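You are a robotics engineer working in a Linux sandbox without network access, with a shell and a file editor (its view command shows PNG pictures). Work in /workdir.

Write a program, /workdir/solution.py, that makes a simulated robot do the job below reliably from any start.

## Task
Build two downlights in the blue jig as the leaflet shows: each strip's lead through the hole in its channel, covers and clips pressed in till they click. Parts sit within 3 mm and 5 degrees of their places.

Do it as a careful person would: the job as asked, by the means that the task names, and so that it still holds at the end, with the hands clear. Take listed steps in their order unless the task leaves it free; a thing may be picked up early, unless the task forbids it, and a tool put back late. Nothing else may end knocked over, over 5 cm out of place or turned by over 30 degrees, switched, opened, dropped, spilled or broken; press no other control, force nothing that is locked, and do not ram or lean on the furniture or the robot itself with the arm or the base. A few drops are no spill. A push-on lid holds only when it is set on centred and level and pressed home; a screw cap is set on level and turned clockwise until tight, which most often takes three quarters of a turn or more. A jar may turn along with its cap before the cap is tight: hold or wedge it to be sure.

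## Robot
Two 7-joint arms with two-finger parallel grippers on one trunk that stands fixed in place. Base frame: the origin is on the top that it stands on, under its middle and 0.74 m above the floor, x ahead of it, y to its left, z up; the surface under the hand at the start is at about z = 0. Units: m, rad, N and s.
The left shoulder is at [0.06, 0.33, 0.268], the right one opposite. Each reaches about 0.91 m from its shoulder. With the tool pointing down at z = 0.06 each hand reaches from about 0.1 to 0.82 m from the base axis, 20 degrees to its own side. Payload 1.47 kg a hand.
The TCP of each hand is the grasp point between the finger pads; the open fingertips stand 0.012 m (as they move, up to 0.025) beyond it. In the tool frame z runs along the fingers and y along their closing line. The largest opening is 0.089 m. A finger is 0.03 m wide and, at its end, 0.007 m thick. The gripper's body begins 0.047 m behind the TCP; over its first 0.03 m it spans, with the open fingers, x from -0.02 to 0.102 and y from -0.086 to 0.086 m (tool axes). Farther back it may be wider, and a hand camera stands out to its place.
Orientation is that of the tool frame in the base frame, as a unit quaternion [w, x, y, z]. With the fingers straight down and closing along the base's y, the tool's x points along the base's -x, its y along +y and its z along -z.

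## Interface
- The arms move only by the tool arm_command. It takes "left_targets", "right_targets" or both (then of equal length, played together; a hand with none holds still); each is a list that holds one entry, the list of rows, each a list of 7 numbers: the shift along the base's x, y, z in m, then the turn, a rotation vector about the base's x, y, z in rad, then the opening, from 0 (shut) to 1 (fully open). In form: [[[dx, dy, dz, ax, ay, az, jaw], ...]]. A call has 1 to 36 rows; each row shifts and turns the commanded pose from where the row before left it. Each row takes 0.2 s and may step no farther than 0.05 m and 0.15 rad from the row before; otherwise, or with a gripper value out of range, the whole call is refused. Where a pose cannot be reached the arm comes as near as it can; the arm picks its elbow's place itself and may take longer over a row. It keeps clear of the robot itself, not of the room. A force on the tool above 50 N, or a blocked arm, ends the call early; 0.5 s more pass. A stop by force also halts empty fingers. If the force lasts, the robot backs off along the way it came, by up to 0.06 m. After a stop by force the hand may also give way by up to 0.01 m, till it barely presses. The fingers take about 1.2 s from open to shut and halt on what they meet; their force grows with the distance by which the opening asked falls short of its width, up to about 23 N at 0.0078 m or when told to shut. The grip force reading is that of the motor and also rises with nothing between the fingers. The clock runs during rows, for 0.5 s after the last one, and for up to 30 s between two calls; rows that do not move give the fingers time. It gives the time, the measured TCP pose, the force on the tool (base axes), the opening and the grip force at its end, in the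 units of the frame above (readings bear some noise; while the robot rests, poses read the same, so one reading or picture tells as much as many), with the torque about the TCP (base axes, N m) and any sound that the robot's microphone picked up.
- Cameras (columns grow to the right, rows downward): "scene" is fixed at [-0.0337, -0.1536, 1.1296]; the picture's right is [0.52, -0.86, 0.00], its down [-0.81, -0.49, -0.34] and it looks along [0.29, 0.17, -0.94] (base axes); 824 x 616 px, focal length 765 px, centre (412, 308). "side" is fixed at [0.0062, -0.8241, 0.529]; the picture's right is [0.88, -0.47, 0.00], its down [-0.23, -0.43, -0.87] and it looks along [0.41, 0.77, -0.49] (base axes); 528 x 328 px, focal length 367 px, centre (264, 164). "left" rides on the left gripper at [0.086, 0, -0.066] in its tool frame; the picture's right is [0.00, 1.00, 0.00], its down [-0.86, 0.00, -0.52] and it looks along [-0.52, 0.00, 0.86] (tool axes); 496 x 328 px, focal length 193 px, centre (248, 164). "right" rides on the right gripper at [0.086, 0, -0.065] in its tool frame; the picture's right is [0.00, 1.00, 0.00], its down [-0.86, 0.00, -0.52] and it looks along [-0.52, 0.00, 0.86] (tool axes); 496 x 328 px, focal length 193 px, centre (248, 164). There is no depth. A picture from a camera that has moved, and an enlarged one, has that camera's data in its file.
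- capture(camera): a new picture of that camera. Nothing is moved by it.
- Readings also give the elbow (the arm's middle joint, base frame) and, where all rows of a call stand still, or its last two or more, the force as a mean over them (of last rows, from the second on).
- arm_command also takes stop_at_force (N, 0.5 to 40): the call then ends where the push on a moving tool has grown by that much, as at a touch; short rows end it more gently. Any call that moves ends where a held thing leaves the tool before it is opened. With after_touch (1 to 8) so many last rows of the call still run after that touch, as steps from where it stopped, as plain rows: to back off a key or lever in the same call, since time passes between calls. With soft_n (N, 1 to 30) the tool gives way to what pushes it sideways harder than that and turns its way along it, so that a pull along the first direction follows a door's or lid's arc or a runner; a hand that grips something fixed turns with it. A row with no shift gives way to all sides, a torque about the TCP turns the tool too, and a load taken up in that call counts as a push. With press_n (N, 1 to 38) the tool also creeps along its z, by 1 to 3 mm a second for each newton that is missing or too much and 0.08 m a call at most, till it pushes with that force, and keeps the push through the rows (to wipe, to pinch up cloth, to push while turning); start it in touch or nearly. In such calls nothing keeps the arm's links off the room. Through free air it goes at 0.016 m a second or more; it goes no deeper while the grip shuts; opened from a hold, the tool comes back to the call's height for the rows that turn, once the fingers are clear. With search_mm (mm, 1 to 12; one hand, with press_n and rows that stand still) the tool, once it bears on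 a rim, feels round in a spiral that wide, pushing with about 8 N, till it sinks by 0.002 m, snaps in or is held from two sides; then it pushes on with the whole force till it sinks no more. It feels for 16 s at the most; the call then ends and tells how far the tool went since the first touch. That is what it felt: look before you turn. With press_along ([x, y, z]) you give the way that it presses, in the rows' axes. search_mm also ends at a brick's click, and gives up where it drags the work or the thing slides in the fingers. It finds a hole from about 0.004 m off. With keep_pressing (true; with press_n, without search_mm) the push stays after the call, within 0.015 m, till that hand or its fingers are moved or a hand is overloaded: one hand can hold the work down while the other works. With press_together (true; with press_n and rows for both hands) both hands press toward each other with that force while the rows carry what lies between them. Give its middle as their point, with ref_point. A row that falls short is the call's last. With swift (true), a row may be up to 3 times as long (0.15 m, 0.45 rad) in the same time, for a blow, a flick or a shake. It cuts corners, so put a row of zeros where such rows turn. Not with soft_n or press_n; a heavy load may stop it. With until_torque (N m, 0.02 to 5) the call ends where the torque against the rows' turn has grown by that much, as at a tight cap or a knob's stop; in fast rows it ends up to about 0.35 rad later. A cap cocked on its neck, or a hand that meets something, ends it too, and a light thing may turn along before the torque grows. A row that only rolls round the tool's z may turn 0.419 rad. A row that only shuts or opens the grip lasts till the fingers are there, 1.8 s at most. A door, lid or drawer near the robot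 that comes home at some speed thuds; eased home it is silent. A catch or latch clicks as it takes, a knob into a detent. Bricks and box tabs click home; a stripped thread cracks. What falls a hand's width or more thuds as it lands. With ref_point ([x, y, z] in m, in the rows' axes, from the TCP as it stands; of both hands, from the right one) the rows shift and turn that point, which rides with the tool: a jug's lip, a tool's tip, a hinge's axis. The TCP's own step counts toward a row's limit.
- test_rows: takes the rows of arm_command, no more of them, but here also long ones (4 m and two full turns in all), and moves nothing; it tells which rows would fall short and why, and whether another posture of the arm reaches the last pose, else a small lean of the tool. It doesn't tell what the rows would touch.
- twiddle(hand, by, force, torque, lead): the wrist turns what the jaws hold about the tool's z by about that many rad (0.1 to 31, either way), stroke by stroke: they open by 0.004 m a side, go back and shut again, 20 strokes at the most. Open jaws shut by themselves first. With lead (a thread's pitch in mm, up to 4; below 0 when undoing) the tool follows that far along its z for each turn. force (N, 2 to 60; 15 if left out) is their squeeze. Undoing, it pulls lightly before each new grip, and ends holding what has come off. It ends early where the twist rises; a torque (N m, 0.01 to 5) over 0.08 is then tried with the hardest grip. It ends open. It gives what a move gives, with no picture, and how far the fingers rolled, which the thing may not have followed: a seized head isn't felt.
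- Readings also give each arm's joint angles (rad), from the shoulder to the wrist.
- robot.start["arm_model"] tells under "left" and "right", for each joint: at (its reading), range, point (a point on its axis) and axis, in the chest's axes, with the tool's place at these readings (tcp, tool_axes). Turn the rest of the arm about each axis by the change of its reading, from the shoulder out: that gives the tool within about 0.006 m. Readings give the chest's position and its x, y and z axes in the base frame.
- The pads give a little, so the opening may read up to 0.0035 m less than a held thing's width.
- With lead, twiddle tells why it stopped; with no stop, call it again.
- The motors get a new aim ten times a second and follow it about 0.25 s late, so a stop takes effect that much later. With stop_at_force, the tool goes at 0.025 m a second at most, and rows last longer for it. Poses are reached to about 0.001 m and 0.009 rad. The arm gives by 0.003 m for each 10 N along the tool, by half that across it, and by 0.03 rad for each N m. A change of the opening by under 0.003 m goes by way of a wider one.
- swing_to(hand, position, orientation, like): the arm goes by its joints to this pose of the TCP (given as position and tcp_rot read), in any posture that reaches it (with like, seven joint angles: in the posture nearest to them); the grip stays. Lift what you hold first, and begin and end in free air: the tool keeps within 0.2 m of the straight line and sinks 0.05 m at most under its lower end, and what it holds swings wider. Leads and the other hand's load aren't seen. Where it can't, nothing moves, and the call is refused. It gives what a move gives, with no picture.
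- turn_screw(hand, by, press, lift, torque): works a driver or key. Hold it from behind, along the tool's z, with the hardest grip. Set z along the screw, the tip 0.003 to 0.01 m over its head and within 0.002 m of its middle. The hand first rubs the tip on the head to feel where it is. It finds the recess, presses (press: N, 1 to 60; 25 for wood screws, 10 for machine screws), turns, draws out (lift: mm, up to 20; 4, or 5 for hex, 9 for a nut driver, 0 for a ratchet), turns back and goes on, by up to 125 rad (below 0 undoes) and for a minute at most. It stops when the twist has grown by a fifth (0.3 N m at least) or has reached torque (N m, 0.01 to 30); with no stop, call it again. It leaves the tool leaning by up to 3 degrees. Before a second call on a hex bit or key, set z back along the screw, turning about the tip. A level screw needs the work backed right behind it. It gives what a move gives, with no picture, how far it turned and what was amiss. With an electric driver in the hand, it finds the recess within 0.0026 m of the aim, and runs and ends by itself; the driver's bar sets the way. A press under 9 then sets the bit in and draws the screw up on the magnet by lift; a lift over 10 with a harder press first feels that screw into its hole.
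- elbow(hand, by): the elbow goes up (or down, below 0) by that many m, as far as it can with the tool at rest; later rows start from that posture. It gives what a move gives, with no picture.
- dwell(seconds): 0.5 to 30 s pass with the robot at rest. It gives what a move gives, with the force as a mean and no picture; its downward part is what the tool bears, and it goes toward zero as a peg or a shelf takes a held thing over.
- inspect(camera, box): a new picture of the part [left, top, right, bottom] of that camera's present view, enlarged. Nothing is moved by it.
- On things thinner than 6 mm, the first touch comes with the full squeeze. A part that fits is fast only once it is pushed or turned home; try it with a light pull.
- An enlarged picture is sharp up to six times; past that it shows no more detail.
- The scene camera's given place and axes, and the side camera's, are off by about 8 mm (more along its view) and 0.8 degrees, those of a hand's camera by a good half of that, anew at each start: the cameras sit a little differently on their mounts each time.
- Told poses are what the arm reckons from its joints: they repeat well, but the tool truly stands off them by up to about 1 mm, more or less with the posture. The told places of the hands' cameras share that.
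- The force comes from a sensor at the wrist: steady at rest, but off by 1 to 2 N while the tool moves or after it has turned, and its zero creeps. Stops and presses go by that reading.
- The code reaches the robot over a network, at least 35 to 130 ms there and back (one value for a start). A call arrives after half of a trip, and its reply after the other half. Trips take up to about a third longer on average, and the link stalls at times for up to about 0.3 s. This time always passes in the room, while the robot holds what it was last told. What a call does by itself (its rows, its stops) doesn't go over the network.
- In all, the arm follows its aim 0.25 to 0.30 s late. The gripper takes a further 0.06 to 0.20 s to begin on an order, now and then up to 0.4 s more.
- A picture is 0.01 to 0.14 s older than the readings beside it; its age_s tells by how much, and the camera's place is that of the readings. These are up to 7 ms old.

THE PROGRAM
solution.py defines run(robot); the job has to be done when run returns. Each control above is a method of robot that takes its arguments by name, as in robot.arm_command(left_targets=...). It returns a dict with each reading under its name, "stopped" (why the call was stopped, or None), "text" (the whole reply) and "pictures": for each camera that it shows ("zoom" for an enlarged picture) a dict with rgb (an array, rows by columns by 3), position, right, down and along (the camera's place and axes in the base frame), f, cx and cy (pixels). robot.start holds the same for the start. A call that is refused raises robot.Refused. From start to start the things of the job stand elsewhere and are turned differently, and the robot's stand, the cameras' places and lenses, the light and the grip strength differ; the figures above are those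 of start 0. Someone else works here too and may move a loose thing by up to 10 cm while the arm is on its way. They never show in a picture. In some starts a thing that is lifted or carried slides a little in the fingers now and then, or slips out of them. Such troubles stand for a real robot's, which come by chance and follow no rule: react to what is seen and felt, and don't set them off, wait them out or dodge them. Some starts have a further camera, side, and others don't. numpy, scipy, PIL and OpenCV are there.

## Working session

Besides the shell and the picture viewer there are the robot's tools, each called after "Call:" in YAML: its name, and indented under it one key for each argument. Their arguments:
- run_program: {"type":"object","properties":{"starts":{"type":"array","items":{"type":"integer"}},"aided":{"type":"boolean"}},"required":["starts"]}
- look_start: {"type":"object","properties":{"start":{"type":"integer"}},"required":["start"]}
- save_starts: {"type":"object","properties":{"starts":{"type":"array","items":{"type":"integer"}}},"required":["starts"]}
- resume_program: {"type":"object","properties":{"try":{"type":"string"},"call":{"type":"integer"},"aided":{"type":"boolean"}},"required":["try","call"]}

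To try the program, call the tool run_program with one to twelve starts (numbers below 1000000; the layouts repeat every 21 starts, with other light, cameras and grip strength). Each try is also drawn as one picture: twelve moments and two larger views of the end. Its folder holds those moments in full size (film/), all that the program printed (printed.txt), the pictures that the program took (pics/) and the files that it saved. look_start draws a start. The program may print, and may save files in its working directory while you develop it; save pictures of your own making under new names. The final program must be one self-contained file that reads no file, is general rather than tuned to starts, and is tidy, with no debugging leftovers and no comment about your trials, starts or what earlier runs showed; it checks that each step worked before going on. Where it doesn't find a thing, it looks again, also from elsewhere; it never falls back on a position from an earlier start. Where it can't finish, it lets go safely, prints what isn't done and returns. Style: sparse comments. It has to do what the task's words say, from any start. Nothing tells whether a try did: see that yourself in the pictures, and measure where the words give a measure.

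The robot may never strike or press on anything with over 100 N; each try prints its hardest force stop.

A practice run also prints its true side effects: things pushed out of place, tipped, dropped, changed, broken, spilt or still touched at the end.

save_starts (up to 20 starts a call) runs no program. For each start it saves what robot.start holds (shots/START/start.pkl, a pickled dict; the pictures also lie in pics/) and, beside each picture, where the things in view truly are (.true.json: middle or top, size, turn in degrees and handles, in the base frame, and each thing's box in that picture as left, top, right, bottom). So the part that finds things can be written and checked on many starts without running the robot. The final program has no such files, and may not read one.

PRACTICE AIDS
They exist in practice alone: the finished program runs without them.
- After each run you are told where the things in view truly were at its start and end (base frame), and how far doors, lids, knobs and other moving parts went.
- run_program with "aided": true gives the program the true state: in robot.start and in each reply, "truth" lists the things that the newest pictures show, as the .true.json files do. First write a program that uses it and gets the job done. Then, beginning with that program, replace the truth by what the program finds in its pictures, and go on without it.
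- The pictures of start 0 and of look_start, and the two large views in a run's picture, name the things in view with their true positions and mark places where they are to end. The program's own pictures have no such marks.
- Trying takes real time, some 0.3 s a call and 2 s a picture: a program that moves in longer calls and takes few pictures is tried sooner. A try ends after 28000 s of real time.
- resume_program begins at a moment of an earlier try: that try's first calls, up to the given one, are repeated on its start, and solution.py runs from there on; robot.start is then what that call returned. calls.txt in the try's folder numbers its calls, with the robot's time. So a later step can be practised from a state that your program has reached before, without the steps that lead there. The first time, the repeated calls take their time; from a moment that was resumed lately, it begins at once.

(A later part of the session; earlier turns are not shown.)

Call:
run_program:
  starts: [84,85,86,87,89,91,92,93,94,96,97,100]

```text
start 84: the program ran to its end; ended at 1641 s after 1041 calls; force stops 0; side effects: none; picture: runs/020_start84/film.png
truly, at the start (base frame, m): downlight housing middle [0.257, 0.404, 0.024], turned -1.0 degrees; wired led strip middle [0.508, 0.367, 0.02], turned 89.0 degrees; channel reflector middle [0.182, -0.139, 0.011], turned -120.0 degrees; wired led strip middle [0.491, 0.582, 0.02], turned 121.0 degrees; channel reflector middle [0.465, -0.321, 0.011], turned -55.0 degrees; downlight housing middle [0.231, 0.598, 0.024], turned -179.0 degrees; wired led strip middle [0.357, 0.133, 0.03], turned -141.0 degrees; channel reflector middle [0.279, -0.193, 0.011], turned -101.0 degrees; wired led strip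 middle [0.309, 0.233, 0.024], turned 5.0 degrees; channel reflector middle [0.198, -0.383, 0.011], turned -74.0 degrees; channel cover middle [0.39, -0.065, 0.007], turned -1.0 degrees; spring clip middle [0.275, -0.086, 0.005], turned -111.0 degrees; channel cover middle [0.388, -0.163, 0.007], turned -22.0 degrees; spring clip middle [0.378, 0.054, 0.008], turned -168.0 degrees; channel cover middle [0.061, -0.193, 0.007], turned -84.0 degrees; spring clip middle [0.371, 0.013, 0.011], turned -171.0 degrees
truly, at the end (base frame, m): downlight housing middle [0.279, 0.055, 0.054], turned 0.0 degrees; wired led strip middle [0.279, 0.028, 0.036], turned 0.0 degrees; channel reflector middle [0.279, 0.081, 0.067], turned 180.0 degrees; wired led strip middle [0.279, 0.082, 0.036], turned -180.0 degrees; channel reflector middle [0.279, 0.028, 0.067], turned 0.0 degrees; downlight housing middle [0.279, 0.185, 0.054], turned 180.0 degrees; wired led strip middle [0.28, 0.159, 0.036], turned 0.0 degrees; channel reflector middle [0.28, 0.159, 0.067], turned 0.0 degrees; wired led strip middle [0.28, 0.211, 0.036], turned -1.0 degrees; channel reflector middle [0.279, 0.211, 0.067], turned 0.0 degrees; channel cover middle [0.279, 0.029, 0.079], turned 0.0 degrees; spring clip middle [0.197, 0.055, 0.057], turned -180.0 degrees; channel cover middle [0.279, 0.159, 0.079], turned 0.0 degrees; spring clip middle [0.361, 0.055, 0.057], turned -180.0 degrees; channel cover middle [0.279, 0.211, 0.079], turned 180.0 degrees; spring clip middle [0.361, 0.185, 0.057], turned -180.0 degrees
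Trying again: the clip is not seen where it was set down.
Trying again: the clip slipped out of its grip.
Trying again: the clip slipped out of its grip.
Trying again: the clip slipped out of its grip.
Both downlights are built.

start 85: the program ran to its end; ended at 1344 s after 1060 calls; force stops 0; side effects: none; picture: runs/020_start85/film.png
truly, at the start (base frame, m): downlight housing middle [0.306, 0.366, 0.024], turned 174.0 degrees; wired led strip middle [0.486, 0.586, 0.02], turned 36.0 degrees; channel reflector middle [0.136, 0.005, 0.011], turned 33.0 degrees; wired led strip middle [0.49, 0.468, 0.034], turned -3.0 degrees; channel reflector middle [0.151, -0.22, 0.011], turned 80.0 degrees; downlight housing middle [0.223, 0.602, 0.024], turned -13.0 degrees; wired led strip middle [0.488, 0.42, 0.034], turned -3.0 degrees; channel reflector middle [0.256, -0.088, 0.011], turned -115.0 degrees; wired led strip middle [0.485, 0.372, 0.034], turned -3.0 degrees; channel reflector middle [0.252, -0.239, 0.011], turned -88.0 degrees; channel cover middle [0.454, -0.026, 0.007], turned -1.0 degrees; spring clip middle [0.518, 0.227, 0.005], turned 157.0 degrees; channel cover middle [0.423, -0.156, 0.007], turned 171.0 degrees; spring clip middle [0.489, 0.305, 0.005], turned -74.0 degrees; channel cover middle [0.414, -0.357, 0.007], turned 161.0 degrees; spring clip middle [0.198, 0.106, 0.005], turned -78.0 degrees
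truly, at the end (base frame, m): downlight housing middle [0.329, 0.236, 0.054], turned 180.0 degrees; wired led strip middle [0.33, 0.21, 0.036], turned 0.0 degrees; channel reflector middle [0.329, 0.132, 0.067], turned 0.0 degrees; wired led strip middle [0.329, 0.079, 0.036], turned 0.0 degrees; channel reflector middle [0.329, 0.079, 0.067], turned 0.0 degrees; downlight housing middle [0.33, 0.105, 0.054], turned 0.0 degrees; wired led strip middle [0.329, 0.131, 0.036], turned 0.0 degrees; channel reflector middle [0.33, 0.262, 0.067], turned 180.0 degrees; wired led strip middle [0.33, 0.261, 0.036], turned 1.0 degrees; channel reflector middle [0.329, 0.21, 0.067], turned 180.0 degrees; channel cover middle [0.329, 0.262, 0.079], turned 0.0 degrees; spring clip middle [0.247, 0.236, 0.057], turned 180.0 degrees; channel cover middle [0.329, 0.131, 0.079], turned 180.0 degrees; spring clip middle [0.411, 0.235, 0.057], turned -180.0 degrees; channel cover middle [0.33, 0.079, 0.079], turned 180.0 degrees; spring clip middle [0.412, 0.105, 0.057], turned 180.0 degrees
Trying again: the clip is not seen where it was set down.
Trying again: no reflector can be taken.
Trying again: no reflector can be taken.
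Trying again: no reflector can be taken.
Trying again: no way to shift a housing.
Both downlights are built.

start 86: the program ran to its end; ended at 1059 s after 766 calls; force stops 0; side effects: none; picture: runs/020_start86/film.png
truly, at the start (base frame, m): downlight housing middle [0.267, 0.263, 0.024], turned -2.0 degrees; wired led strip middle [0.587, 0.294, 0.02], turned -103.0 degrees; channel reflector middle [0.126, -0.054, 0.011], turned 125.0 degrees; wired led strip middle [0.49, 0.329, 0.034], turned 0.0 degrees; channel reflector middle [0.211, -0.183, 0.011], turned 13.0 degrees; downlight housing middle [0.316, 0.471, 0.024], turned -133.0 degrees; wired led strip middle [0.526, 0.459, 0.02], turned -84.0 degrees; channel reflector middle [0.325, -0.292, 0.011], turned -38.0 degrees; wired led strip middle [0.345, 0.115, 0.03], turned -65.0 degrees; channel reflector middle [0.436, -0.461, 0.011], turned -149.0 degrees; channel cover middle [0.439, -0.153, 0.007], turned -2.0 degrees; spring clip middle [0.434, -0.059, 0.005], turned 178.0 degrees; channel cover middle [0.181, -0.4, 0.007], turned 175.0 degrees; spring clip middle [0.309, -0.204, 0.005], turned -173.0 degrees; channel cover middle [0.465, -0.256, 0.007], turned 107.0 degrees; spring clip middle [0.422, 0.062, 0.011], turned -174.0 degrees
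truly, at the end (base frame, m): downlight housing middle [0.33, -0.045, 0.054], turned 0.0 degrees; wired led strip middle [0.33, -0.071, 0.036], turned -180.0 degrees; channel reflector middle [0.331, 0.111, 0.067], turned 180.0 degrees; wired led strip middle [0.331, 0.111, 0.036], turned 0.0 degrees; channel reflector middle [0.331, -0.019, 0.067], turned 0.0 degrees; downlight housing middle [0.331, 0.085, 0.054], turned 180.0 degrees; wired led strip middle [0.33, -0.019, 0.036], turned 180.0 degrees; channel reflector middle [0.331, -0.071, 0.067], turned 0.0 degrees; wired led strip middle [0.331, 0.058, 0.036], turned 0.0 degrees; channel reflector middle [0.331, 0.059, 0.067], turned 180.0 degrees; channel cover middle [0.33, -0.071, 0.079], turned 0.0 degrees; spring clip middle [0.249, 0.085, 0.057], turned 180.0 degrees; channel cover middle [0.331, 0.111, 0.079], turned 180.0 degrees; spring clip middle [0.412, -0.045, 0.057], turned 179.0 degrees; channel cover middle [0.33, -0.019, 0.079], turned 180.0 degrees; spring clip middle [0.248, -0.045, 0.057], turned -180.0 degrees
Trying again: the clip is not seen where it was set down.
Trying again: the fingers did not get to the clip.
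Both downlights are built.

start 87: the program ran to its end; ended at 1538 s after 1083 calls; force stops 0; side effects: none; picture: runs/020_start87/film.png
truly, at the start (base frame, m): downlight housing middle [0.276, 0.402, 0.024], turned -3.0 degrees; wired led strip middle [0.484, 0.594, 0.02], turned -71.0 degrees; channel reflector middle [0.272, -0.024, 0.011], turned -1.0 degrees; wired led strip middle [0.496, 0.488, 0.034], turned -4.0 degrees; channel reflector middle [0.254, -0.081, 0.011], turned 6.0 degrees; downlight housing middle [0.283, 0.604, 0.024], turned -104.0 degrees; wired led strip middle [0.492, 0.44, 0.034], turned -4.0 degrees; channel reflector middle [0.261, -0.195, 0.011], turned 2.0 degrees; wired led strip middle [0.314, 0.276, 0.03], turned 177.0 degrees; channel reflector middle [0.418, -0.376, 0.011], turned -157.0 degrees; channel cover middle [0.427, -0.011, 0.007], turned 9.0 degrees; spring clip middle [0.098, 0.186, 0.005], turned -18.0 degrees; channel cover middle [0.431, -0.075, 0.007], turned 0.0 degrees; spring clip middle [0.437, 0.188, 0.005], turned 107.0 degrees; channel cover middle [0.432, -0.133, 0.007], turned -4.0 degrees; spring clip middle [0.376, 0.313, 0.008], turned -90.0 degrees
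truly, at the end (base frame, m): downlight housing middle [0.33, 0.105, 0.054], turned 0.0 degrees; wired led strip middle [0.33, 0.079, 0.036], turned -179.0 degrees; channel reflector middle [0.33, 0.132, 0.067], turned 0.0 degrees; wired led strip middle [0.331, 0.131, 0.036], turned 0.0 degrees; channel reflector middle [0.33, 0.079, 0.067], turned 0.0 degrees; downlight housing middle [0.33, 0.235, 0.054], turned 180.0 degrees; wired led strip middle [0.331, 0.208, 0.036], turned 0.0 degrees; channel reflector middle [0.331, 0.261, 0.067], turned -1.0 degrees; wired led strip middle [0.331, 0.261, 0.036], turned 180.0 degrees; channel reflector middle [0.331, 0.209, 0.067], turned 180.0 degrees; channel cover middle [0.331, 0.261, 0.079], turned -1.0 degrees; spring clip middle [0.412, 0.106, 0.057], turned 180.0 degrees; channel cover middle [0.33, 0.079, 0.079], turned 0.0 degrees; spring clip middle [0.412, 0.235, 0.057], turned 180.0 degrees; channel cover middle [0.33, 0.209, 0.079], turned 0.0 degrees; spring clip middle [0.248, 0.105, 0.057], turned 0.0 degrees
Trying again: the fingers did not shut on the clip.
Trying again: the clip has turned in the fingers.
Trying again: the fingers did not get to the clip.
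Trying again: the fingers did not get to the clip.
Trying again: no clip can be taken.
Trying again: no clip can be taken.
Trying again: no clip can be taken.
Both downlights are built.

start 89: the program ran to its end; ended at 2695 s after 2242 calls; force stops 0; side effects: none; picture: runs/020_start89/film.png
truly, at the start (base frame, m): downlight housing middle [0.301, 0.396, 0.024], turned 1.0 degrees; wired led strip middle [0.478, 0.52, 0.034], turned 7.0 degrees; channel reflector middle [0.106, -0.047, 0.011], turned 115.0 degrees; wired led strip middle [0.519, 0.602, 0.02], turned -149.0 degrees; channel reflector middle [0.246, -0.055, 0.011], turned -32.0 degrees; downlight housing middle [0.074, 0.531, 0.024], turned 33.0 degrees; wired led strip middle [0.328, 0.28, 0.03], turned -161.0 degrees; channel reflector middle [0.27, -0.163, 0.011], turned -36.0 degrees; wired led strip middle [0.5, 0.385, 0.013], turned 98.0 degrees; channel reflector middle [0.271, -0.314, 0.011], turned 39.0 degrees; channel cover middle [0.441, -0.024, 0.007], turned -3.0 degrees; spring clip middle [0.516, 0.192, 0.005], turned 0.0 degrees; channel cover middle [0.452, -0.088, 0.007], turned -4.0 degrees; spring clip middle [0.123, 0.101, 0.005], turned -94.0 degrees; channel cover middle [0.437, -0.161, 0.007], turned -1.0 degrees; spring clip middle [0.465, 0.026, 0.005], turned -174.0 degrees
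truly, at the end (base frame, m): downlight housing middle [0.33, 0.235, 0.054], turned 0.0 degrees; wired led strip middle [0.33, 0.132, 0.036], turned 0.0 degrees; channel reflector middle [0.331, 0.131, 0.067], turned -180.0 degrees; wired led strip middle [0.33, 0.26, 0.036], turned 180.0 degrees; channel reflector middle [0.33, 0.209, 0.067], turned 0.0 degrees; downlight housing middle [0.331, 0.105, 0.054], turned 0.0 degrees; wired led strip middle [0.33, 0.208, 0.036], turned 180.0 degrees; channel reflector middle [0.33, 0.26, 0.067], turned 0.0 degrees; wired led strip middle [0.331, 0.079, 0.036], turned 180.0 degrees; channel reflector middle [0.33, 0.08, 0.067], turned 0.0 degrees; channel cover middle [0.331, 0.131, 0.079], turned 0.0 degrees; spring clip middle [0.248, 0.235, 0.057], turned 179.0 degrees; channel cover middle [0.33, 0.261, 0.079], turned 0.0 degrees; spring clip middle [0.412, 0.235, 0.057], turned -180.0 degrees; channel cover middle [0.331, 0.079, 0.079], turned 0.0 degrees; spring clip middle [0.413, 0.105, 0.057], turned -180.0 degrees
Trying again: the clip is not seen where it was set down.
Trying again: the reflector is not where it was seen.
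Trying again: the reflector is not seen where it was set down.
Trying again: no reflector can be taken.
Trying again: no reflector can be taken.
Trying again: no way to shift a housing.
Trying again: no reflector can be taken.
Both downlights are built.

start 91: the program ran to its end; ended at 1030 s after 736 calls; force stops 0; side effects: none; picture: runs/020_start91/film.png
truly, at the start (base frame, m): downlight housing middle [0.304, 0.294, 0.024], turned 19.0 degrees; wired led strip middle [0.473, 0.22, 0.02], turned -97.0 degrees; channel reflector middle [0.155, -0.083, 0.011], turned 93.0 degrees; wired led strip middle [0.437, 0.048, 0.005], turned 92.0 degrees; channel reflector middle [0.26, -0.294, 0.011], turned 129.0 degrees; downlight housing middle [0.319, 0.473, 0.024], turned -180.0 degrees; wired led strip middle [0.493, 0.341, 0.034], turned 1.0 degrees; channel reflector middle [0.143, -0.455, 0.011], turned -14.0 degrees; wired led strip middle [0.501, 0.483, 0.02], turned -162.0 degrees; channel reflector middle [0.392, -0.324, 0.011], turned -156.0 degrees; channel cover middle [0.326, -0.148, 0.007], turned 174.0 degrees; spring clip middle [0.439, -0.178, 0.005], turned -17.0 degrees; channel cover middle [0.378, -0.459, 0.007], turned 93.0 degrees; spring clip middle [0.146, 0.129, 0.005], turned 30.0 degrees; channel cover middle [0.546, -0.332, 0.007], turned 87.0 degrees; spring clip middle [0.427, -0.046, 0.008], turned -180.0 degrees
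truly, at the end (base frame, m): downlight housing middle [0.329, -0.045, 0.054], turned 0.0 degrees; wired led strip middle [0.33, -0.019, 0.036], turned 0.0 degrees; wired led strip middle [0.329, -0.071, 0.036], turned 0.0 degrees; channel reflector middle [0.329, -0.071, 0.067], turned 0.0 degrees; downlight housing middle [0.33, 0.085, 0.054], turned -180.0 degrees; wired led strip middle [0.33, 0.111, 0.036], turned 0.0 degrees; channel reflector middle [0.33, 0.111, 0.067], turned 1.0 degrees; wired led strip middle [0.33, 0.059, 0.036], turned -180.0 degrees; channel reflector middle [0.331, 0.059, 0.067], turned -179.0 degrees; channel cover middle [0.331, 0.059, 0.079], turned -179.0 degrees; spring clip middle [0.412, 0.086, 0.057], turned -178.0 degrees; channel cover middle [0.329, -0.071, 0.079], turned 180.0 degrees; spring clip middle [0.247, -0.045, 0.057], turned -180.0 degrees; channel cover middle [0.33, 0.111, 0.079], turned 1.0 degrees; spring clip middle [0.411, -0.045, 0.057], turned -180.0 degrees; channel cover middle [0.329, -0.019, 0.079], turned 180.0 degrees
Trying again: the strip slipped out of its grip.
Both downlights are built.

start 92: the program ran to its end; ended at 1513 s after 1064 calls; force stops 0; side effects: none; picture: runs/020_start92/film.png
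truly, at the start (base frame, m): downlight housing middle [0.275, 0.243, 0.024], turned 0.0 degrees; wired led strip middle [0.458, 0.45, 0.02], turned -158.0 degrees; channel reflector middle [0.283, -0.173, 0.011], turned 8.0 degrees; wired led strip middle [0.478, 0.322, 0.028], turned -59.0 degrees; channel reflector middle [0.212, -0.236, 0.011], turned 8.0 degrees; downlight housing middle [0.2, 0.42, 0.024], turned -82.0 degrees; wired led strip middle [0.466, 0.18, 0.02], turned 19.0 degrees; channel reflector middle [0.216, -0.316, 0.011], turned 7.0 degrees; wired led strip middle [0.285, 0.154, 0.02], turned -180.0 degrees; channel reflector middle [0.211, -0.417, 0.011], turned 67.0 degrees; channel cover middle [0.441, -0.153, 0.007], turned 7.0 degrees; spring clip middle [0.129, 0.048, 0.005], turned 154.0 degrees; channel cover middle [0.453, -0.24, 0.007], turned -13.0 degrees; spring clip middle [0.466, -0.086, 0.005], turned 24.0 degrees; channel cover middle [0.554, -0.332, 0.007], turned 0.0 degrees; spring clip middle [0.149, -0.07, 0.005], turned -145.0 degrees
truly, at the end (base frame, m): downlight housing middle [0.33, -0.045, 0.054], turned 0.0 degrees; wired led strip middle [0.33, 0.11, 0.036], turned -180.0 degrees; channel reflector middle [0.33, -0.071, 0.067], turned 0.0 degrees; wired led strip middle [0.33, 0.059, 0.036], turned -180.0 degrees; channel reflector middle [0.331, -0.019, 0.067], turned 0.0 degrees; downlight housing middle [0.33, 0.085, 0.054], turned 0.0 degrees; wired led strip middle [0.33, -0.071, 0.036], turned 0.0 degrees; channel reflector middle [0.33, 0.058, 0.067], turned 0.0 degrees; channel reflector middle [0.33, 0.111, 0.067], turned 0.0 degrees; channel cover middle [0.33, -0.019, 0.079], turned 0.0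 degrees; spring clip middle [0.412, 0.085, 0.057], turned 179.0 degrees; channel cover middle [0.33, 0.111, 0.079], turned 0.0 degrees; spring clip middle [0.248, 0.084, 0.057], turned 0.0 degrees; channel cover middle [0.331, 0.059, 0.079], turned 0.0 degrees; spring clip middle [0.412, -0.045, 0.057], turned 179.0 degrees; channel cover middle [0.33, -0.071, 0.079], turned 0.0 degrees
Trying again: the strip slipped out of its grip.
Trying again: the strip slipped out of its grip.
Trying again: the reflector is not where it was seen.
Trying again: the clip slipped out of its grip.
Both downlights are built.

start 93: the program ran to its end; ended at 1192 s after 799 calls; force stops 0; side effects: none; picture: runs/020_start93/film.png
truly, at the start (base frame, m): downlight housing middle [0.266, 0.347, 0.024], turned -4.0 degrees; wired led strip middle [0.502, 0.541, 0.02], turned 109.0 degrees; channel reflector middle [0.096, 0.12, 0.011], turned -149.0 degrees; wired led strip middle [0.443, 0.552, 0.02], turned 87.0 degrees; channel reflector middle [0.185, -0.059, 0.011], turned -1.0 degrees; downlight housing middle [0.23, 0.523, 0.024], turned 172.0 degrees; wired led strip middle [0.442, 0.331, 0.013], turned 82.0 degrees; channel reflector middle [0.159, -0.188, 0.011], turned -96.0 degrees; wired led strip middle [0.283, 0.138, 0.03], turned 115.0 degrees; channel reflector middle [0.263, -0.18, 0.011], turned 171.0 degrees; channel cover middle [0.404, -0.066, 0.007], turned 7.0 degrees; spring clip middle [0.142, 0.392, 0.005], turned -85.0 degrees; channel cover middle [0.378, -0.393, 0.007], turned -13.0 degrees; spring clip middle [0.201, 0.111, 0.015], turned -172.0 degrees; channel cover middle [0.21, -0.373, 0.007], turned -25.0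 degrees; spring clip middle [0.342, -0.013, 0.014], turned 90.0 degrees
truly, at the end (base frame, m): downlight housing middle [0.28, 0.055, 0.054], turned 0.0 degrees; wired led strip middle [0.281, 0.081, 0.036], turned 0.0 degrees; channel reflector middle [0.28, 0.081, 0.067], turned 180.0 degrees; wired led strip middle [0.28, 0.211, 0.036], turned 0.0 degrees; channel reflector middle [0.28, 0.029, 0.067], turned 0.0 degrees; downlight housing middle [0.279, 0.185, 0.054], turned -180.0 degrees; wired led strip middle [0.28, 0.028, 0.036], turned -180.0 degrees; channel reflector middle [0.28, 0.211, 0.067], turned -180.0 degrees; wired led strip middle [0.28, 0.159, 0.036], turned -180.0 degrees; channel reflector middle [0.279, 0.159, 0.067], turned -180.0 degrees; channel cover middle [0.28, 0.029, 0.079], turned 0.0 degrees; spring clip middle [0.198, 0.055, 0.057], turned -180.0 degrees; channel cover middle [0.279, 0.159, 0.079], turned 0.0 degrees; spring clip middle [0.361, 0.185, 0.057], turned -179.0 degrees; channel cover middle [0.279, 0.211, 0.079], turned 0.0 degrees; spring clip middle [0.197, 0.185, 0.057], turned -180.0 degrees
Trying again: the cover is not where it was seen.
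Both downlights are built.

start 94: the program ran to its end; ended at 3048 s after 2744 calls; force stops 0; side effects: none; picture: runs/020_start94/film.png
truly, at the start (base frame, m): downlight housing middle [0.232, 0.247, 0.024], turned -3.0 degrees; wired led strip middle [0.437, 0.47, 0.02], turned -91.0 degrees; channel reflector middle [0.185, -0.478, 0.011], turned -8.0 degrees; wired led strip middle [0.25, 0.11, 0.03], turned 88.0 degrees; channel reflector middle [0.209, -0.246, 0.011], turned 2.0 degrees; downlight housing middle [0.174, 0.483, 0.024], turned -27.0 degrees; wired led strip middle [0.457, 0.275, 0.034], turned 4.0 degrees; channel reflector middle [0.217, -0.311, 0.011], turned -3.0 degrees; wired led strip middle [0.246, 0.015, 0.03], turned -163.0 degrees; channel reflector middle [0.21, -0.393, 0.011], turned -7.0 degrees; channel cover middle [0.399, -0.188, 0.007], turned -3.0 degrees; spring clip middle [0.367, 0.134, 0.015], turned 155.0 degrees; channel cover middle [0.228, -0.154, 0.007], turned 152.0 degrees; spring clip middle [0.358, -0.122, 0.009], turned 116.0 degrees; channel cover middle [0.385, -0.316, 0.007], turned -149.0 degrees; spring clip middle [0.431, 0.15, 0.005], turned -58.0 degrees
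truly, at the end (base frame, m): downlight housing middle [0.28, 0.085, 0.058], turned 180.0 degrees; wired led strip middle [0.437, 0.47, 0.02], turned -91.0 degrees; channel reflector middle [0.185, -0.478, 0.011], turned -8.0 degrees; wired led strip middle [0.298, 0.06, 0.02], turned -21.0 degrees; channel reflector middle [0.209, -0.246, 0.011], turned 2.0 degrees; downlight housing middle [0.32, 0.448, 0.024], turned 45.0 degrees; wired led strip middle [0.457, 0.275, 0.034], turned 4.0 degrees; channel reflector middle [0.217, -0.311, 0.011], turned -3.0 degrees; wired led strip middle [0.258, -0.014, 0.022], turned -149.0 degrees; channel reflector middle [0.21, -0.393, 0.011], turned -7.0 degrees; channel cover middle [0.399, -0.188, 0.007], turned -3.0 degrees; spring clip middle [0.461, -0.389, 0.005], turned -45.0 degrees; channel cover middle [0.228, -0.154, 0.007], turned 152.0 degrees; spring clip middle [0.382, -0.409, 0.005], turned -135.0 degrees; channel cover middle [0.385, -0.316, 0.007], turned -149.0 degrees; spring clip middle [0.431, 0.15, 0.005], turned -58.0 degrees
Trying again: the housing did not go home.
Trying again: the housing did not go home.
Trying again: the housing did not go home.
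Trying again: the housing did not go home.
Trying again: the housing did not go home.
Trying again: the housing did not go home.
Trying again: the housing did not go home.
Trying again: the housing did not go home.
Trying again: the housing did not go home.
Trying again: the housing did not go home.
Trying again: the housing did not go home.
Trying again: the housing did not go home.
Trying again: the housing did not go home.
Trying again: the housing did not go home.
Not fitted: 1 x housing, 4 x strip, 4 x reflector, 4 x cover, 4 x clip.
                      ^^^^^^^^^^^^^^^^^^^^^^^^^^^^^^^^^^^^^
RuntimeError: enough setbacks

start 96: the program ran to its end; ended at 1586 s after 1148 calls; force stops 0; side effects: none; picture: runs/020_start96/film.png
truly, at the start (base frame, m): downlight housing middle [0.201, 0.168, 0.025], turned 132.0 degrees; wired led strip middle [0.495, 0.091, 0.02], turned 79.0 degrees; channel reflector middle [0.122, -0.038, 0.011], turned -135.0 degrees; wired led strip middle [0.408, 0.083, 0.03], turned -95.0 degrees; channel reflector middle [0.207, -0.265, 0.011], turned 7.0 degrees; downlight housing middle [0.249, 0.423, 0.024], turned 127.0 degrees; wired led strip middle [0.38, -0.017, 0.03], turned 8.0 degrees; channel reflector middle [0.264, -0.367, 0.011], turned 32.0 degrees; wired led strip middle [0.519, 0.411, 0.02], turned 78.0 degrees; channel reflector middle [0.069, -0.43, 0.011], turned -13.0 degrees; channel cover middle [0.453, -0.219, 0.007], turned 0.0 degrees; spring clip middle [0.464, -0.162, 0.005], turned 19.0 degrees; channel cover middle [0.485, -0.43, 0.007], turned 168.0 degrees; spring clip middle [0.609, 0.16, 0.005], turned 169.0 degrees; channel cover middle [0.42, -0.322, 0.007],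 turned 129.0 degrees; spring clip middle [0.357, -0.187, 0.005], turned -96.0 degrees
truly, at the end (base frame, m): downlight housing middle [0.331, 0.034, 0.054], turned 180.0 degrees; wired led strip middle [0.33, -0.069, 0.036], turned 0.0 degrees; channel reflector middle [0.33, -0.121, 0.067], turned -180.0 degrees; wired led strip middle [0.33, 0.06, 0.036], turned -180.0 degrees; channel reflector middle [0.33, -0.069, 0.067], turned 0.0 degrees; downlight housing middle [0.33, -0.095, 0.054], turned 0.0 degrees; wired led strip middle [0.33, -0.121, 0.036], turned 0.0 degrees; channel reflector middle [0.331, 0.008, 0.067], turned 0.0 degrees; wired led strip middle [0.33, 0.008, 0.036], turned 0.0 degrees; channel reflector middle [0.331, 0.06, 0.067], turned 0.0 degrees; channel cover middle [0.33, -0.069, 0.079], turned 0.0 degrees; spring clip middle [0.248, -0.095, 0.057], turned 1.0 degrees; channel cover middle [0.331, 0.008, 0.079], turned -180.0 degrees; spring clip middle [0.609, 0.16, 0.005], turned 169.0 degrees; channel cover middle [0.33, -0.121, 0.079], turned -180.0 degrees; spring clip middle [0.412, -0.095, 0.057], turned 1.0 degrees
Trying again: the strip slipped out of its grip.
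Trying again: the clip slipped out of its grip.
Trying again: the strip slipped out of its grip.
Trying again: the fingers did not get to the reflector.
Trying again: the fingers did not get to the reflector.
Trying again: the fingers did not get to the reflector.
Trying again: the fingers did not get to the reflector.
Trying again: the fingers did not get to the reflector.
Trying again: the fingers did not get to the reflector.
Trying again: the fingers did not get to the reflector.
Trying again: the fingers did not get to the reflector.
Trying again: the cover is not where it was seen.
Trying again: the clip slipped out of its grip.
Trying again: the fingers did not get to the clip.
Not fitted: 1 x clip.
                      ^^^^^^^^^^^^^^^^^^^^^^^^^^^^^^^^^^^^^
RuntimeError: enough setbacks

start 97: the program ran to its end; ended at 1646 s after 1233 calls; force stops 0; side effects: none; picture: runs/020_start97/film.png
truly, at the start (base frame, m): downlight housing middle [0.249, 0.348, 0.024], turned -2.0 degrees; wired led strip middle [0.423, 0.617, 0.02], turned 85.0 degrees; channel reflector middle [0.215, -0.025, 0.011], turned -1.0 degrees; wired led strip middle [0.528, 0.586, 0.02], turned 23.0 degrees; channel reflector middle [0.1, -0.171, 0.011], turned 112.0 degrees; downlight housing middle [0.181, 0.536, 0.024], turned -58.0 degrees; wired led strip middle [0.49, 0.431, 0.034], turned 0.0 degrees; channel reflector middle [0.215, -0.343, 0.011], turned 114.0 degrees; wired led strip middle [0.383, 0.492, 0.02], turned 101.0 degrees; channel reflector middle [0.31, -0.13, 0.011], turned 100.0 degrees; channel cover middle [0.432, -0.001, 0.007], turned 16.0 degrees; spring clip middle [0.168, 0.191, 0.005], turned 171.0 degrees; channel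 cover middle [0.453, -0.085, 0.007], turned 14.0 degrees; spring clip middle [0.185, 0.049, 0.005], turned 69.0 degrees; channel cover middle [0.426, -0.176, 0.007], turned -16.0 degrees; spring clip middle [0.198, 0.108, 0.005], turned 151.0 degrees
truly, at the end (base frame, m): downlight housing middle [0.331, 0.104, 0.054], turned 0.0 degrees; wired led strip middle [0.33, 0.13, 0.036], turned 0.0 degrees; channel reflector middle [0.331, 0.079, 0.067], turned 0.0 degrees; wired led strip middle [0.329, 0.262, 0.036], turned 0.0 degrees; channel reflector middle [0.331, 0.131, 0.067], turned 0.0 degrees; downlight housing middle [0.33, 0.235, 0.054], turned 180.0 degrees; wired led strip middle [0.329, 0.21, 0.036], turned 0.0 degrees; channel reflector middle [0.329, 0.21, 0.067], turned -180.0 degrees; wired led strip middle [0.331, 0.078, 0.036], turned 0.0 degrees; channel reflector middle [0.33, 0.261, 0.067], turned -180.0 degrees; channel cover middle [0.331, 0.13, 0.079], turned 0.0 degrees; spring clip middle [0.412, 0.235, 0.057], turned 179.0 degrees; channel cover middle [0.329, 0.209, 0.079], turned 0.0 degrees; spring clip middle [0.249, 0.105, 0.057], turned -1.0 degrees; channel cover middle [0.331, 0.078, 0.079], turned 0.0 degrees; spring clip middle [0.413, 0.104, 0.057], turned 178.0 degrees
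Trying again: the housing slipped out of its grip.
Trying again: the strip slipped out of its grip.
Trying again: the strip slipped out of its grip.
Trying again: the reflector slipped out of its grip.
Trying again: the cover slipped out of its grip.
Trying again: the clip slipped out of its grip.
Trying again: the clip slipped out of its grip.
Trying again: the clip has turned in the fingers.
Both downlights are built.

start 100: the program ran to its end; ended at 1168 s after 840 calls; force stops 0; side effects: none; picture: runs/020_start100/film.png
truly, at the start (base frame, m): downlight housing middle [0.351, 0.326, 0.024], turned -3.0 degrees; wired led strip middle [0.395, 0.531, 0.02], turned 163.0 degrees; channel reflector middle [0.291, -0.11, 0.011], turned 9.0 degrees; wired led strip middle [0.609, 0.35, 0.02], turned -74.0 degrees; channel reflector middle [0.263, -0.196, 0.011], turned 7.0 degrees; downlight housing middle [0.158, 0.516, 0.024], turned -78.0 degrees; wired led strip middle [0.206, 0.146, 0.005], turned 94.0 degrees; channel reflector middle [0.199, -0.266, 0.011], turned 7.0 degrees; wired led strip middle [0.545, 0.471, 0.02], turned -131.0 degrees; channel reflector middle [0.19, -0.394, 0.011], turned 72.0 degrees; channel cover middle [0.449, -0.108, 0.007], turned -4.0 degrees; spring clip middle [0.433, -0.011, 0.005], turned 66.0 degrees; channel cover middle [0.426, -0.175, 0.007], turned -3.0 degrees; spring clip middle [0.455, 0.216, 0.005], turned -89.0 degrees; channel cover middle [0.426, -0.255, 0.007], turned -4.0 degrees; spring clip middle [0.204, 0.002, 0.005], turned 83.0 degrees
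truly, at the end (base frame, m): downlight housing middle [0.33, 0.005, 0.054], turned 0.0 degrees; wired led strip middle [0.33, 0.161, 0.036], turned -180.0 degrees; channel reflector middle [0.33, -0.021, 0.067], turned 0.0 degrees; wired led strip middle [0.33, 0.031, 0.036], turned -179.0 degrees; channel reflector middle [0.33, 0.161, 0.067], turned 0.0 degrees; downlight housing middle [0.33, 0.135, 0.054], turned -180.0 degrees; channel reflector middle [0.33, 0.031, 0.067], turned 0.0 degrees; wired led strip middle [0.331, 0.108, 0.036], turned -180.0 degrees; channel reflector middle [0.33, 0.109, 0.067], turned 0.0 degrees; channel cover middle [0.33, 0.031, 0.079], turned 1.0 degrees; spring clip middle [0.412, 0.135, 0.057], turned -179.0 degrees; channel cover middle [0.33, -0.021, 0.079], turned 0.0 degrees; spring clip middle [0.412, 0.006, 0.057], turned 180.0 degrees; channel cover middle [0.33, 0.109, 0.079], turned 0.0 degrees; spring clip middle [0.248, 0.005, 0.057], turned -180.0 degrees; channel cover middle [0.33, 0.161, 0.079], turned 0.0 degrees
Trying again: the clip slipped out of its grip.
Trying again: the housing slipped out of its grip.
Trying again: the housing slipped out of its grip.
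Trying again: the housing is not where it was seen.
Both downlights are built.
```

```bash
cd /workdir; cat lg.sh; grep -v "^\[[0-9]* [0-9]*s\]   \." runs/020_start96/log.txt | grep -n "" | sed -n '/PLAN reflector/,$p' | grep -v HEARD | head -70 | cut -c1-190
```

```text
#!/bin/bash
# lg.sh run [from to] : without range, only plans and setbacks
f=/workdir/runs/$1/log.txt
if [ -z "$2" ]; then grep -E 'PLAN|SETBACK|HEARD.*thud|END|missing' $f | sed -E 's/ +/ /g; s/ at \[.*//; s/ open [0-9]+//' | cut -c1-130
else awk -v a=$2 -v b=$3 '{n=substr($1,2)+0} n>=a && n<=b' $f | sed -E "s/ +/ /g; s/'stop_at_force': /F/; s/'rows': //; s/ the force on the tool changed by as much as//; s/ \. arm_c//; s/[{}']//g" | if [ -z "$4" ]; then sed -E 's/ q=.*//'; else cat; fi | sed -E "s, n [0-9]+ , ,; s,F \[ ?-?0\.[0-9]? +-?0\.[0-9]? +-?0\.[0-9]? ?\] ,," | cut -c1-150; fi
135:[467 594s] PLAN reflector [ 265.2 -366.9   21.5] yaw 31.6 tilt 0.0 right cost 0.6 width 31 open 45 tooltilt 0 at [ 0.   0.  18.7]
136:[471 599s] take #72 reflector bel 1.00 sup 1.00 n 205 d=[-0.8  1.1 -0. ] r=[ 0.  -0.   0.1] [ 264.4 -365.8   21.5] yaw 31.7 tilt 0.0
137:[473 604s] take #73 reflector bel 1.00 sup 1.00 n 417 d=[-0.1 -0.3 -0. ] r=[ 0. -0. -0.] [ 264.3 -366.1   21.5] yaw 31.6 tilt 0.0
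138:[478 611s] load #74 reflector bel 0.95 sup 0.90 n 198 tool d=[-0.1 -0.3  0. ] r=[ 0.  -0.1 -0.2] 
139:[481 615s] load #75 reflector bel 0.87 sup 0.84 n 201 tool d=[ 0.1 -0.   0. ] r=[ 0.  -0.1 -0.1] 
140:[482 615s] base #76 housing bel 1.00 sup 1.00 n 189 d=[ 0.1  0.5 -0. ] r=[-0.   0.   0.1] [330.7  35.5  30. ] yaw -179.8 tilt 0.0
141:[484 618s] load #77 reflector bel 0.84 sup 0.83 n 200 tool d=[-0.  0.  0.] r=[ 0. -0.  0.] 
142:[485 618s] base #78 housing bel 1.00 sup 1.00 n 195 d=[ 0.1  0.2 -0. ] r=[-0.  0.  0.] [330.8  35.7  29.9] yaw -179.8 tilt 0.0
143:[487 622s] touch [ 0.6 -0.5 -0.6] False
144:[491 626s] placed #79 reflector bel 0.99 sup 0.99 n 104 d=[ 0.9 -0.1 -0. ] r=[ 0.  -0.  -0.2] [331.8   9.6  77.2] yaw -0.0 tilt 0.0
145:[491 626s] PLAN reflector [ 207.7 -265.1   21.5] yaw 7.0 tilt 0.0 right cost 1.8 width 31 open 45 tooltilt 12 at [-10.5   0.   17.5]
146:[494 630s] take #80 reflector bel 1.00 sup 1.00 n 206 d=[-0.8  0.8 -0. ] r=[ 0.  -0.   0.1] [ 206.9 -264.2   21.5] yaw 7.1 tilt 0.0
147:[496 635s] take #81 reflector bel 1.00 sup 1.00 n 422 d=[ 0.2 -0.2 -0. ] r=[-0.  0. -0.] [ 207.1 -264.4   21.5] yaw 7.1 tilt 0.0
148:[501 642s] load #82 reflector bel 0.84 sup 0.83 n 206 tool d=[-0.  -0.2  0.1] r=[ 0. -0.  0.] 
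149:[504 646s] load #83 reflector bel 0.92 sup 0.89 n 209 tool d=[-0.1 -0.  -0. ] r=[ 0.  0. -0.] 
150:[505 646s] base #84 housing bel 1.00 sup 1.00 n 195 d=[ 0.2  0.2 -0. ] r=[ 0. -0. -0.] [331.1 -94.5  29.8] yaw -0.1 tilt 0.1
151:[507 648s] load #85 reflector bel 0.84 sup 0.85 n 198 tool d=[0.  0.1 0.1] r=[-0.  -0.  -0.1] 
152:[508 648s] base #86 housing bel 0.89 sup 0.94 n 226 d=[-0.  -0.3 -0. ] r=[0. 0. 0.] [331.1 -94.8  29.8] yaw -0.1 tilt 0.1
153:[510 652s] touch [0.5 0.6 0.3] False
154:[514 656s] placed #87 reflector bel 1.00 sup 1.00 n 103 d=[ 0.   0.6 -0. ] r=[ 0.  -0.  -0.1] [331.2 -68.3  77.1] yaw -0.1 tilt 0.1
155:[514 656s] PLAN reflector [  69.9 -430.3   21.5] yaw 167.4 tilt 0.0 right cost 4.5 width 31 open 47 tooltilt 29 at [ 4.1  0.  19.2]
156:[519 664s] take #88 reflector bel 1.00 sup 1.00 n 203 d=[-0.1  0.6 -0. ] r=[-0.  -0.   0.1] [  69.9 -429.6   21.5] yaw 167.5 tilt 0.0
157:[521 668s] take #89 reflector bel 1.00 sup 1.00 n 404 d=[-0.  0. -0.] r=[-0. -0.  0.] [  69.9 -429.6   21.5] yaw 167.5 tilt 0.0
158:[522 671s] SETBACK the fingers did not get to the reflector
159:[543 694s] update #90 3 pictures
160:[543 694s] PLAN reflector [  68.8 -430.    21.5] yaw 167.4 tilt 0.0 right cost 3.1 width 31 open 40 tooltilt 40 at [-3.6  0.  19.2]
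161:[548 703s] take #91 reflector bel 1.00 sup 0.99 n 194 d=[ 1.6  1.1 -0. ] r=[-0.  -0.   0.1] [  70.4 -428.9   21.5] yaw 167.5 tilt 0.0
162:[550 707s] take #92 reflector bel 0.85 sup 0.82 n 378 d=[ 0.2 -0.1 -0. ] r=[ 0.   0.  -0.2] [  70.6 -429.    21.5] yaw 167.4 tilt 0.0
163:[551 710s] SETBACK the fingers did not get to the reflector
164:[575 742s] update #93 3 pictures
165:[575 742s] PLAN reflector [122.9 -39.   21.5] yaw 45.5 tilt 0.0 right cost 3.1 width 31 open 41 tooltilt 8 at [30.  -0.  18.7]
166:[579 749s] take #94 reflector bel 1.00 sup 1.00 n 206 d=[-0.   1.4 -0. ] r=[ 0.  -0.  -0.1] [122.9 -37.7  21.5] yaw 45.5 tilt 0.0
167:[581 754s] take #95 reflector bel 1.00 sup 1.00 n 412 d=[-0.  -0.2 -0. ] r=[ 0. -0. -0.] [122.9 -37.9  21.5] yaw 45.5 tilt 0.0
168:[586 760s] load #96 reflector bel 0.63 sup 0.61 n 197 tool d=[ 0.  -0.1  0.1] r=[-0.   0.  -0.2] 
169:[589 763s] load #97 reflector bel 0.60 sup 0.60 n 205 tool d=[ 0.  -0.3  0.2] r=[ 0.   0.  -0.1] 
170:[590 763s] base #98 housing bel 1.00 sup 1.00 n 121 d=[-0.2  0.   0. ] r=[-0. -0.  0.] [330.9 -94.8  29.8] yaw -0.1 tilt 0.1
171:[592 766s] load #99 reflector bel 0.42 sup 0.52 n 205 tool d=[ 0.  -0.1  0.1] r=[ 0.   0.  -0.1] 
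172:[593 766s] base #100 housing bel 0.83 sup 0.86 n 107 d=[ 0.4 -0.  -0. ] r=[-0. -0. -0.] [331.3 -94.8  29.8] yaw -0.1 tilt 0.1
173:[595 770s] touch [0.  0.5 1.6] False
174:[599 774s] placed #101 reflector bel 0.98 sup 0.98 n 104 d=[-0.3  0.8 -0. ] r=[-0. -0. -0.] [ 331.  -120.1   77.1] yaw -0.1 tilt 0.1
175:[599 774s] PLAN reflector [  68.9 -429.6   21.5] yaw 167.4 tilt 0.0 right cost 3.5 width 31 open 40 tooltilt 40 at [-3.6  0.  19.2]
176:[603 781s] take #102 reflector bel 1.00 sup 1.00 n 206 d=[ 0.7  0.3 -0. ] r=[-0. -0. -0.] [  69.5 -429.3   21.5] yaw 167.4 tilt 0.0
177:[605 785s] take #103 reflector bel 0.85 sup 0.84 n 409 d=[-0.2 -0.1 -0. ] r=[-0.  0.  0.] [  69.4 -429.4   21.5] yaw 167.4 tilt 0.0
178:[606 789s] SETBACK the fingers did not get to the reflector
179:[628 816s] update #104 3 pictures
180:[628 816s] PLAN reflector [  69.  -429.4   21.5] yaw 167.4 tilt 0.0 right cost 6.5 width 31 open 39 tooltilt 29 at [ 4.1  0.  19.2]
181:[633 822s] take #105 reflector bel 1.00 sup 1.00 n 203 d=[ 0.7 -0.4 -0. ] r=[-0.  0.  0.] [  69.6 -429.8   21.5] yaw 167.4 tilt 0.0
182:[635 827s] take #106 reflector bel 1.00 sup 1.00 n 405 d=[-0.2 -0.  -0. ] r=[-0.  0. -0.] [  69.5 -429.8   21.5] yaw 167.4 tilt 0.0
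183:[636 828s] SETBACK the fingers did not get to the reflector
184:[658 856s] update #107 3 pictures
185:[658 856s] PLAN reflector [  68.8 -429.6   21.5] yaw 167.4 tilt 0.0 right cost 4.2 width 31 open 46 tooltilt 26 at [-10.9   0.   19.2]
186:[662 866s] take #108 reflector bel 1.00 sup 1.00 n 206 d=[ 0.8  0.3 -0. ] r=[-0.  -0.   0.1] [  69.6 -429.3   21.5] yaw 167.5 tilt 0.0
187:[664 870s] take #109 reflector bel 1.00 sup 1.00 n 405 d=[-0.2 -0.  -0. ] r=[-0. -0. -0.] [  69.4 -429.3   21.5] yaw 167.4 tilt 0.0
188:[665 874s] SETBACK the fingers did not get to the reflector
189:[687 899s] update #110 3 pictures
190:[687 899s] PLAN reflector [  68.7 -430.2   21.5] yaw 167.4 tilt 0.0 right cost 4.6 width 31 open 46 tooltilt 26 at [-10.9   0.   19.2]
191:[693 913s] take #111 reflector bel 1.00 sup 1.00 n 203 d=[0.1 0.7 0. ] r=[0.  0.  0.1] [  68.9 -429.5   21.5] yaw 167.5 tilt 0.0
192:[695 917s] take #112 reflector bel 1.00 sup 1.00 n 406 d=[-0.1 -0.2  0. ] r=[-0. -0. -0.] [  68.8 -429.7   21.5] yaw 167.5 tilt 0.0
193:[696 921s] SETBACK the fingers did not get to the reflector
194:[717 945s] update #113 3 pictures
195:[717 945s] PLAN reflector [  69.  -430.3   21.5] yaw 167.4 tilt 0.0 right cost 5.3 width 31 open 45 tooltilt 40 at [-3.6  0.  19.2]
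196:[721 958s] take #114 reflector bel 0.97 sup 0.91 n 194 d=[ 1.6  0.8 -0. ] r=[-0.  -0.   0.1] [  70.6 -429.5   21.5] yaw 167.6 tilt 0.0
197:[723 962s] take #115 reflector bel 0.90 sup 0.85 n 375 d=[-0.3 -0.1  0. ] r=[-0.  -0.  -0.2] [  70.3 -429.5   21.5] yaw 167.4 tilt 0.0
198:[724 965s] SETBACK the fingers did not get to the reflector
199:[744 987s] update #116 3 pictures
200:[744 987s] PLAN reflector [  68.9 -430.1   21.5] yaw 167.4 tilt 0.0 right cost 5.4 width 31 open 46 tooltilt 41 at [-18.6   0.   19.2]
201:[748 998s] take #117 reflector bel 0.95 sup 0.95 n 206 d=[ 0.4  1.1 -0. ] r=[ 0. -0. -0.] [  69.4 -429.    21.5] yaw 167.4 tilt 0.0
202:[750 1003s] take #118 reflector bel 0.96 sup 0.96 n 410 d=[-0.1 -0.1 -0. ] r=[ 0. -0. -0.] [  69.3 -429.2   21.5] yaw 167.4 tilt 0.0
203:[751 1007s] SETBACK the fingers did not get to the reflector
204:[775 1036s] update #119 3 pictures
```

```bash
cd /workdir && for r in "520 522" "549 551" "604 606" "634 636" "663 665" "694 696" "722 724" "749 751" "776 795"; do ./lg.sh 020_start96 $r q | grep -v "take #\|SETB"; done | cut -c1-200; grep -h "STOP" runs/020_start96/log.txt | sed -n 1,60p | sed 's/.*STOP//' | sort | uniq -c
```

```text
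[520 668s] r F8, 18 [-26.6 27.8 -67.6] jaw 47.4 [ 75.1 -449.1 71.4] w 47.6 q=-0.76,-0.60,-0.47,3.02,-0.42,1.23,-0.55
[522 671s] r F3.5, 14 [-12.4 15.2 -35. ] jaw 47.4 [ 65.8 -438.4 46.3] w 47.6 
[549 707s] r F8, 17 [-45.5 11.4 -57.1] jaw 40.0 [ 99.3 -434.8 72.1] w 39.6 q=-0.61,-0.41,-0.04,2.99,-0.31,1.23,-0.23
[551 710s] r F3.5, 14 [-25.2 5. -31.4] jaw 40.0 [ 90.8 -433. 61.5] w 39.6 
[604 785s] r F8, 17 [-46.3 10.7 -57. ] jaw 40.0 [ 97.7 -436.1 71.7] w 40.0 q=-0.85,-0.42,0.21,3.00,-0.22,1.20,2.83
[606 789s] r F3.5, 14 [-24.8 5.9 -31. ] jaw 40.0 [ 87.2 -433.4 58. ] w 40.0 
[634 827s] r F8, 20 [ 8.1 19.9 -83.9] jaw 39.4 [ 58.8 -441.3 65.3] w 39.6 q=-0.82,-0.65,-0.49,3.06,-0.48,1.23,2.56
[636 828s] r F3.5, 10 [ 3.5 7.2 -28.9] jaw 39.4 [ 60.4 -439.7 57.6] w 39.6 
[663 870s] r F8, 18 [-28.3 17.7 -68.1] jaw 46.2 [ 92.7 -443.1 74.4] w 45.6 q=-0.16,-0.99,-0.96,3.03,-0.78,1.51,-0.05
[665 874s] r F3.5, 14 [-14.1 8.8 -35.7] jaw 46.2 [ 82.3 -437.1 48.3] w 45.6 
[694 917s] r F8, 18 [-28.5 17.9 -68.2] jaw 46.2 [ 93. -444.1 74.5] w 46.0 q=0.21,-1.76,-1.32,2.94,-1.07,2.19,-2.76
[696 921s] r F3.5, 14 [-15. 9.4 -35.8] jaw 46.2 [ 82.5 -437.3 49.7] w 46.0 
[722 962s] r F8, 17 [-45.5 11.7 -57. ] jaw 45.0 [ 99.2 -435.4 72.2] w 45.2 q=-0.61,-0.40,-0.05,2.99,-0.31,1.23,-0.22
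[724 965s] r F3.5, 14 [-25.3 5.1 -31.5] jaw 45.0 [ 96.3 -434.8 67.6] w 45.2 
[749 1003s] r F8, 18 [-49.1 1. -57.6] jaw 46.2 [ 112.4 -429.7 69.4] w 46.4 q=-0.46,-0.40,-0.03,3.00,-0.33,1.22,3.06
[751 1007s] r F3.5, 14 [-25.6 -0.4 -30.3] jaw 46.2 [ 112.5 -429.8 69.5] w 46.4 
[776 1048s] . swing r [ 105.2 -476.6 147.5] F [ 1.3 0.1 -0.3] w 88.8 q=-0.15,-1.78,-1.02,2.84,-0.80,1.97,-0.09
[778 1051s] r 1 [0. 0. 0.] jaw 47.4 [ 105.1 -476.8 147.6] F [ 1.2 0.1 -0.2] w 47.6 
[780 1056s] r F8, 21 [ 5.6 25. -87.1] jaw 47.4 [ 110.5 -451.7 60.6] w 47.6 q=-0.45,-1.70,-1.38,3.06,-1.11,1.79,-0.26
[782 1058s] r F3.5, 9 [ 1.5 6.9 -25. ] jaw 47.4 [ 112. -444.3 35.1] w 47.6 
[783 1059s] r 1 [0. 0. 0.] jaw 0.0 [ 111.9 -444.7 35.2] w 32.4 
[784 1061s] r F10, 5 [-1.1 -5.5 19.6] jaw 0.0 [ 111. -449.7 54.7] w 32.4 
[785 1063s] r 7 [ -6.4 -26.7 92.9] jaw 0.0 [ 104.9 -476.3 147.9] w 32.4 q=-0.22,-1.67,-1.00,2.86,-0.76,1.88,-0.17
[786 1063s] load #122 reflector bel 0.76 sup 0.74 tool d=[ 0.5 -1.7 -0.4] r=[-16. 0.2 -0.6] 
[787 1065s] . swing r [ 384.5 -385.8 149.1] w 32.4 q=-0.31,-0.30,-0.01,2.59,0.32,0.97,-0.51
[789 1066s] load #123 reflector bel 0.83 sup 0.84 tool d=[ 0. -0.2 0.2] r=[-0. 0.1 0.1] 
[790 1071s] r F8, 20 [ 0.1 -0.3 -86.6] jaw 0.0 [ 384.1 -385.9 63.1] w 32.4 q=-0.28,-0.07,-0.02,2.67,0.43,0.68,-0.63
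[791 1071s] load #124 reflector bel 0.87 sup 0.89 tool d=[-0.1 -0.1 0. ] r=[-0.1 0. 0.1] 
[792 1072s] r F8, 1 [ 0.4 -0.3 -0.6] jaw 0.0 [ 384.1 -386.1 63.1] w 32.4 
[793 1076s] r F3.5, 15 [ 0.4 -0.1 -29.6] jaw 0.0 [ 384.4 -386.8 34.3] w 32.4 STOP row 15 
[793 1076s] touch [-0.1 -0.6 -0.2] False
[794 1077s] r 1 [0. 0. 0.] jaw 45.0 [ 384.4 -386.8 34.3] w 44.4 
[795 1078s] r F8, 5 [ 0.1 0.6 20.2] jaw 45.0 [ 384.6 -386.5 54.4] w 44.4 
      1  ft hand the held thing left the tool; the commanded  q=1.06,0.71,0.04,1.27,-0.03,1.16,-2.32
      1  ght han the held thing left the tool; the commanded  q=1.04,0.42,0.04,1.70,-0.01,1.02,-1.05
      1  ght han the held thing left the tool; the commanded  q=1.06,0.53,0.03,1.47,-0.01,1.16,0.34
      2  row 10  the force on the tool changed by as much as  
      1  row 14  the force on the tool changed by as much as  
      4  row 15  the force on the tool changed by as much as  
      3  row 18  the force on the tool changed by as much as  
      1  row 3 ( the force on the tool changed by as much as  
      1  row 7 ( the held thing left the tool; the commanded  q=0.18,-0.58,0.04,2.81,-0.13,0.96,0.46
      1  row 9 ( the force on the tool changed by as much as  
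```

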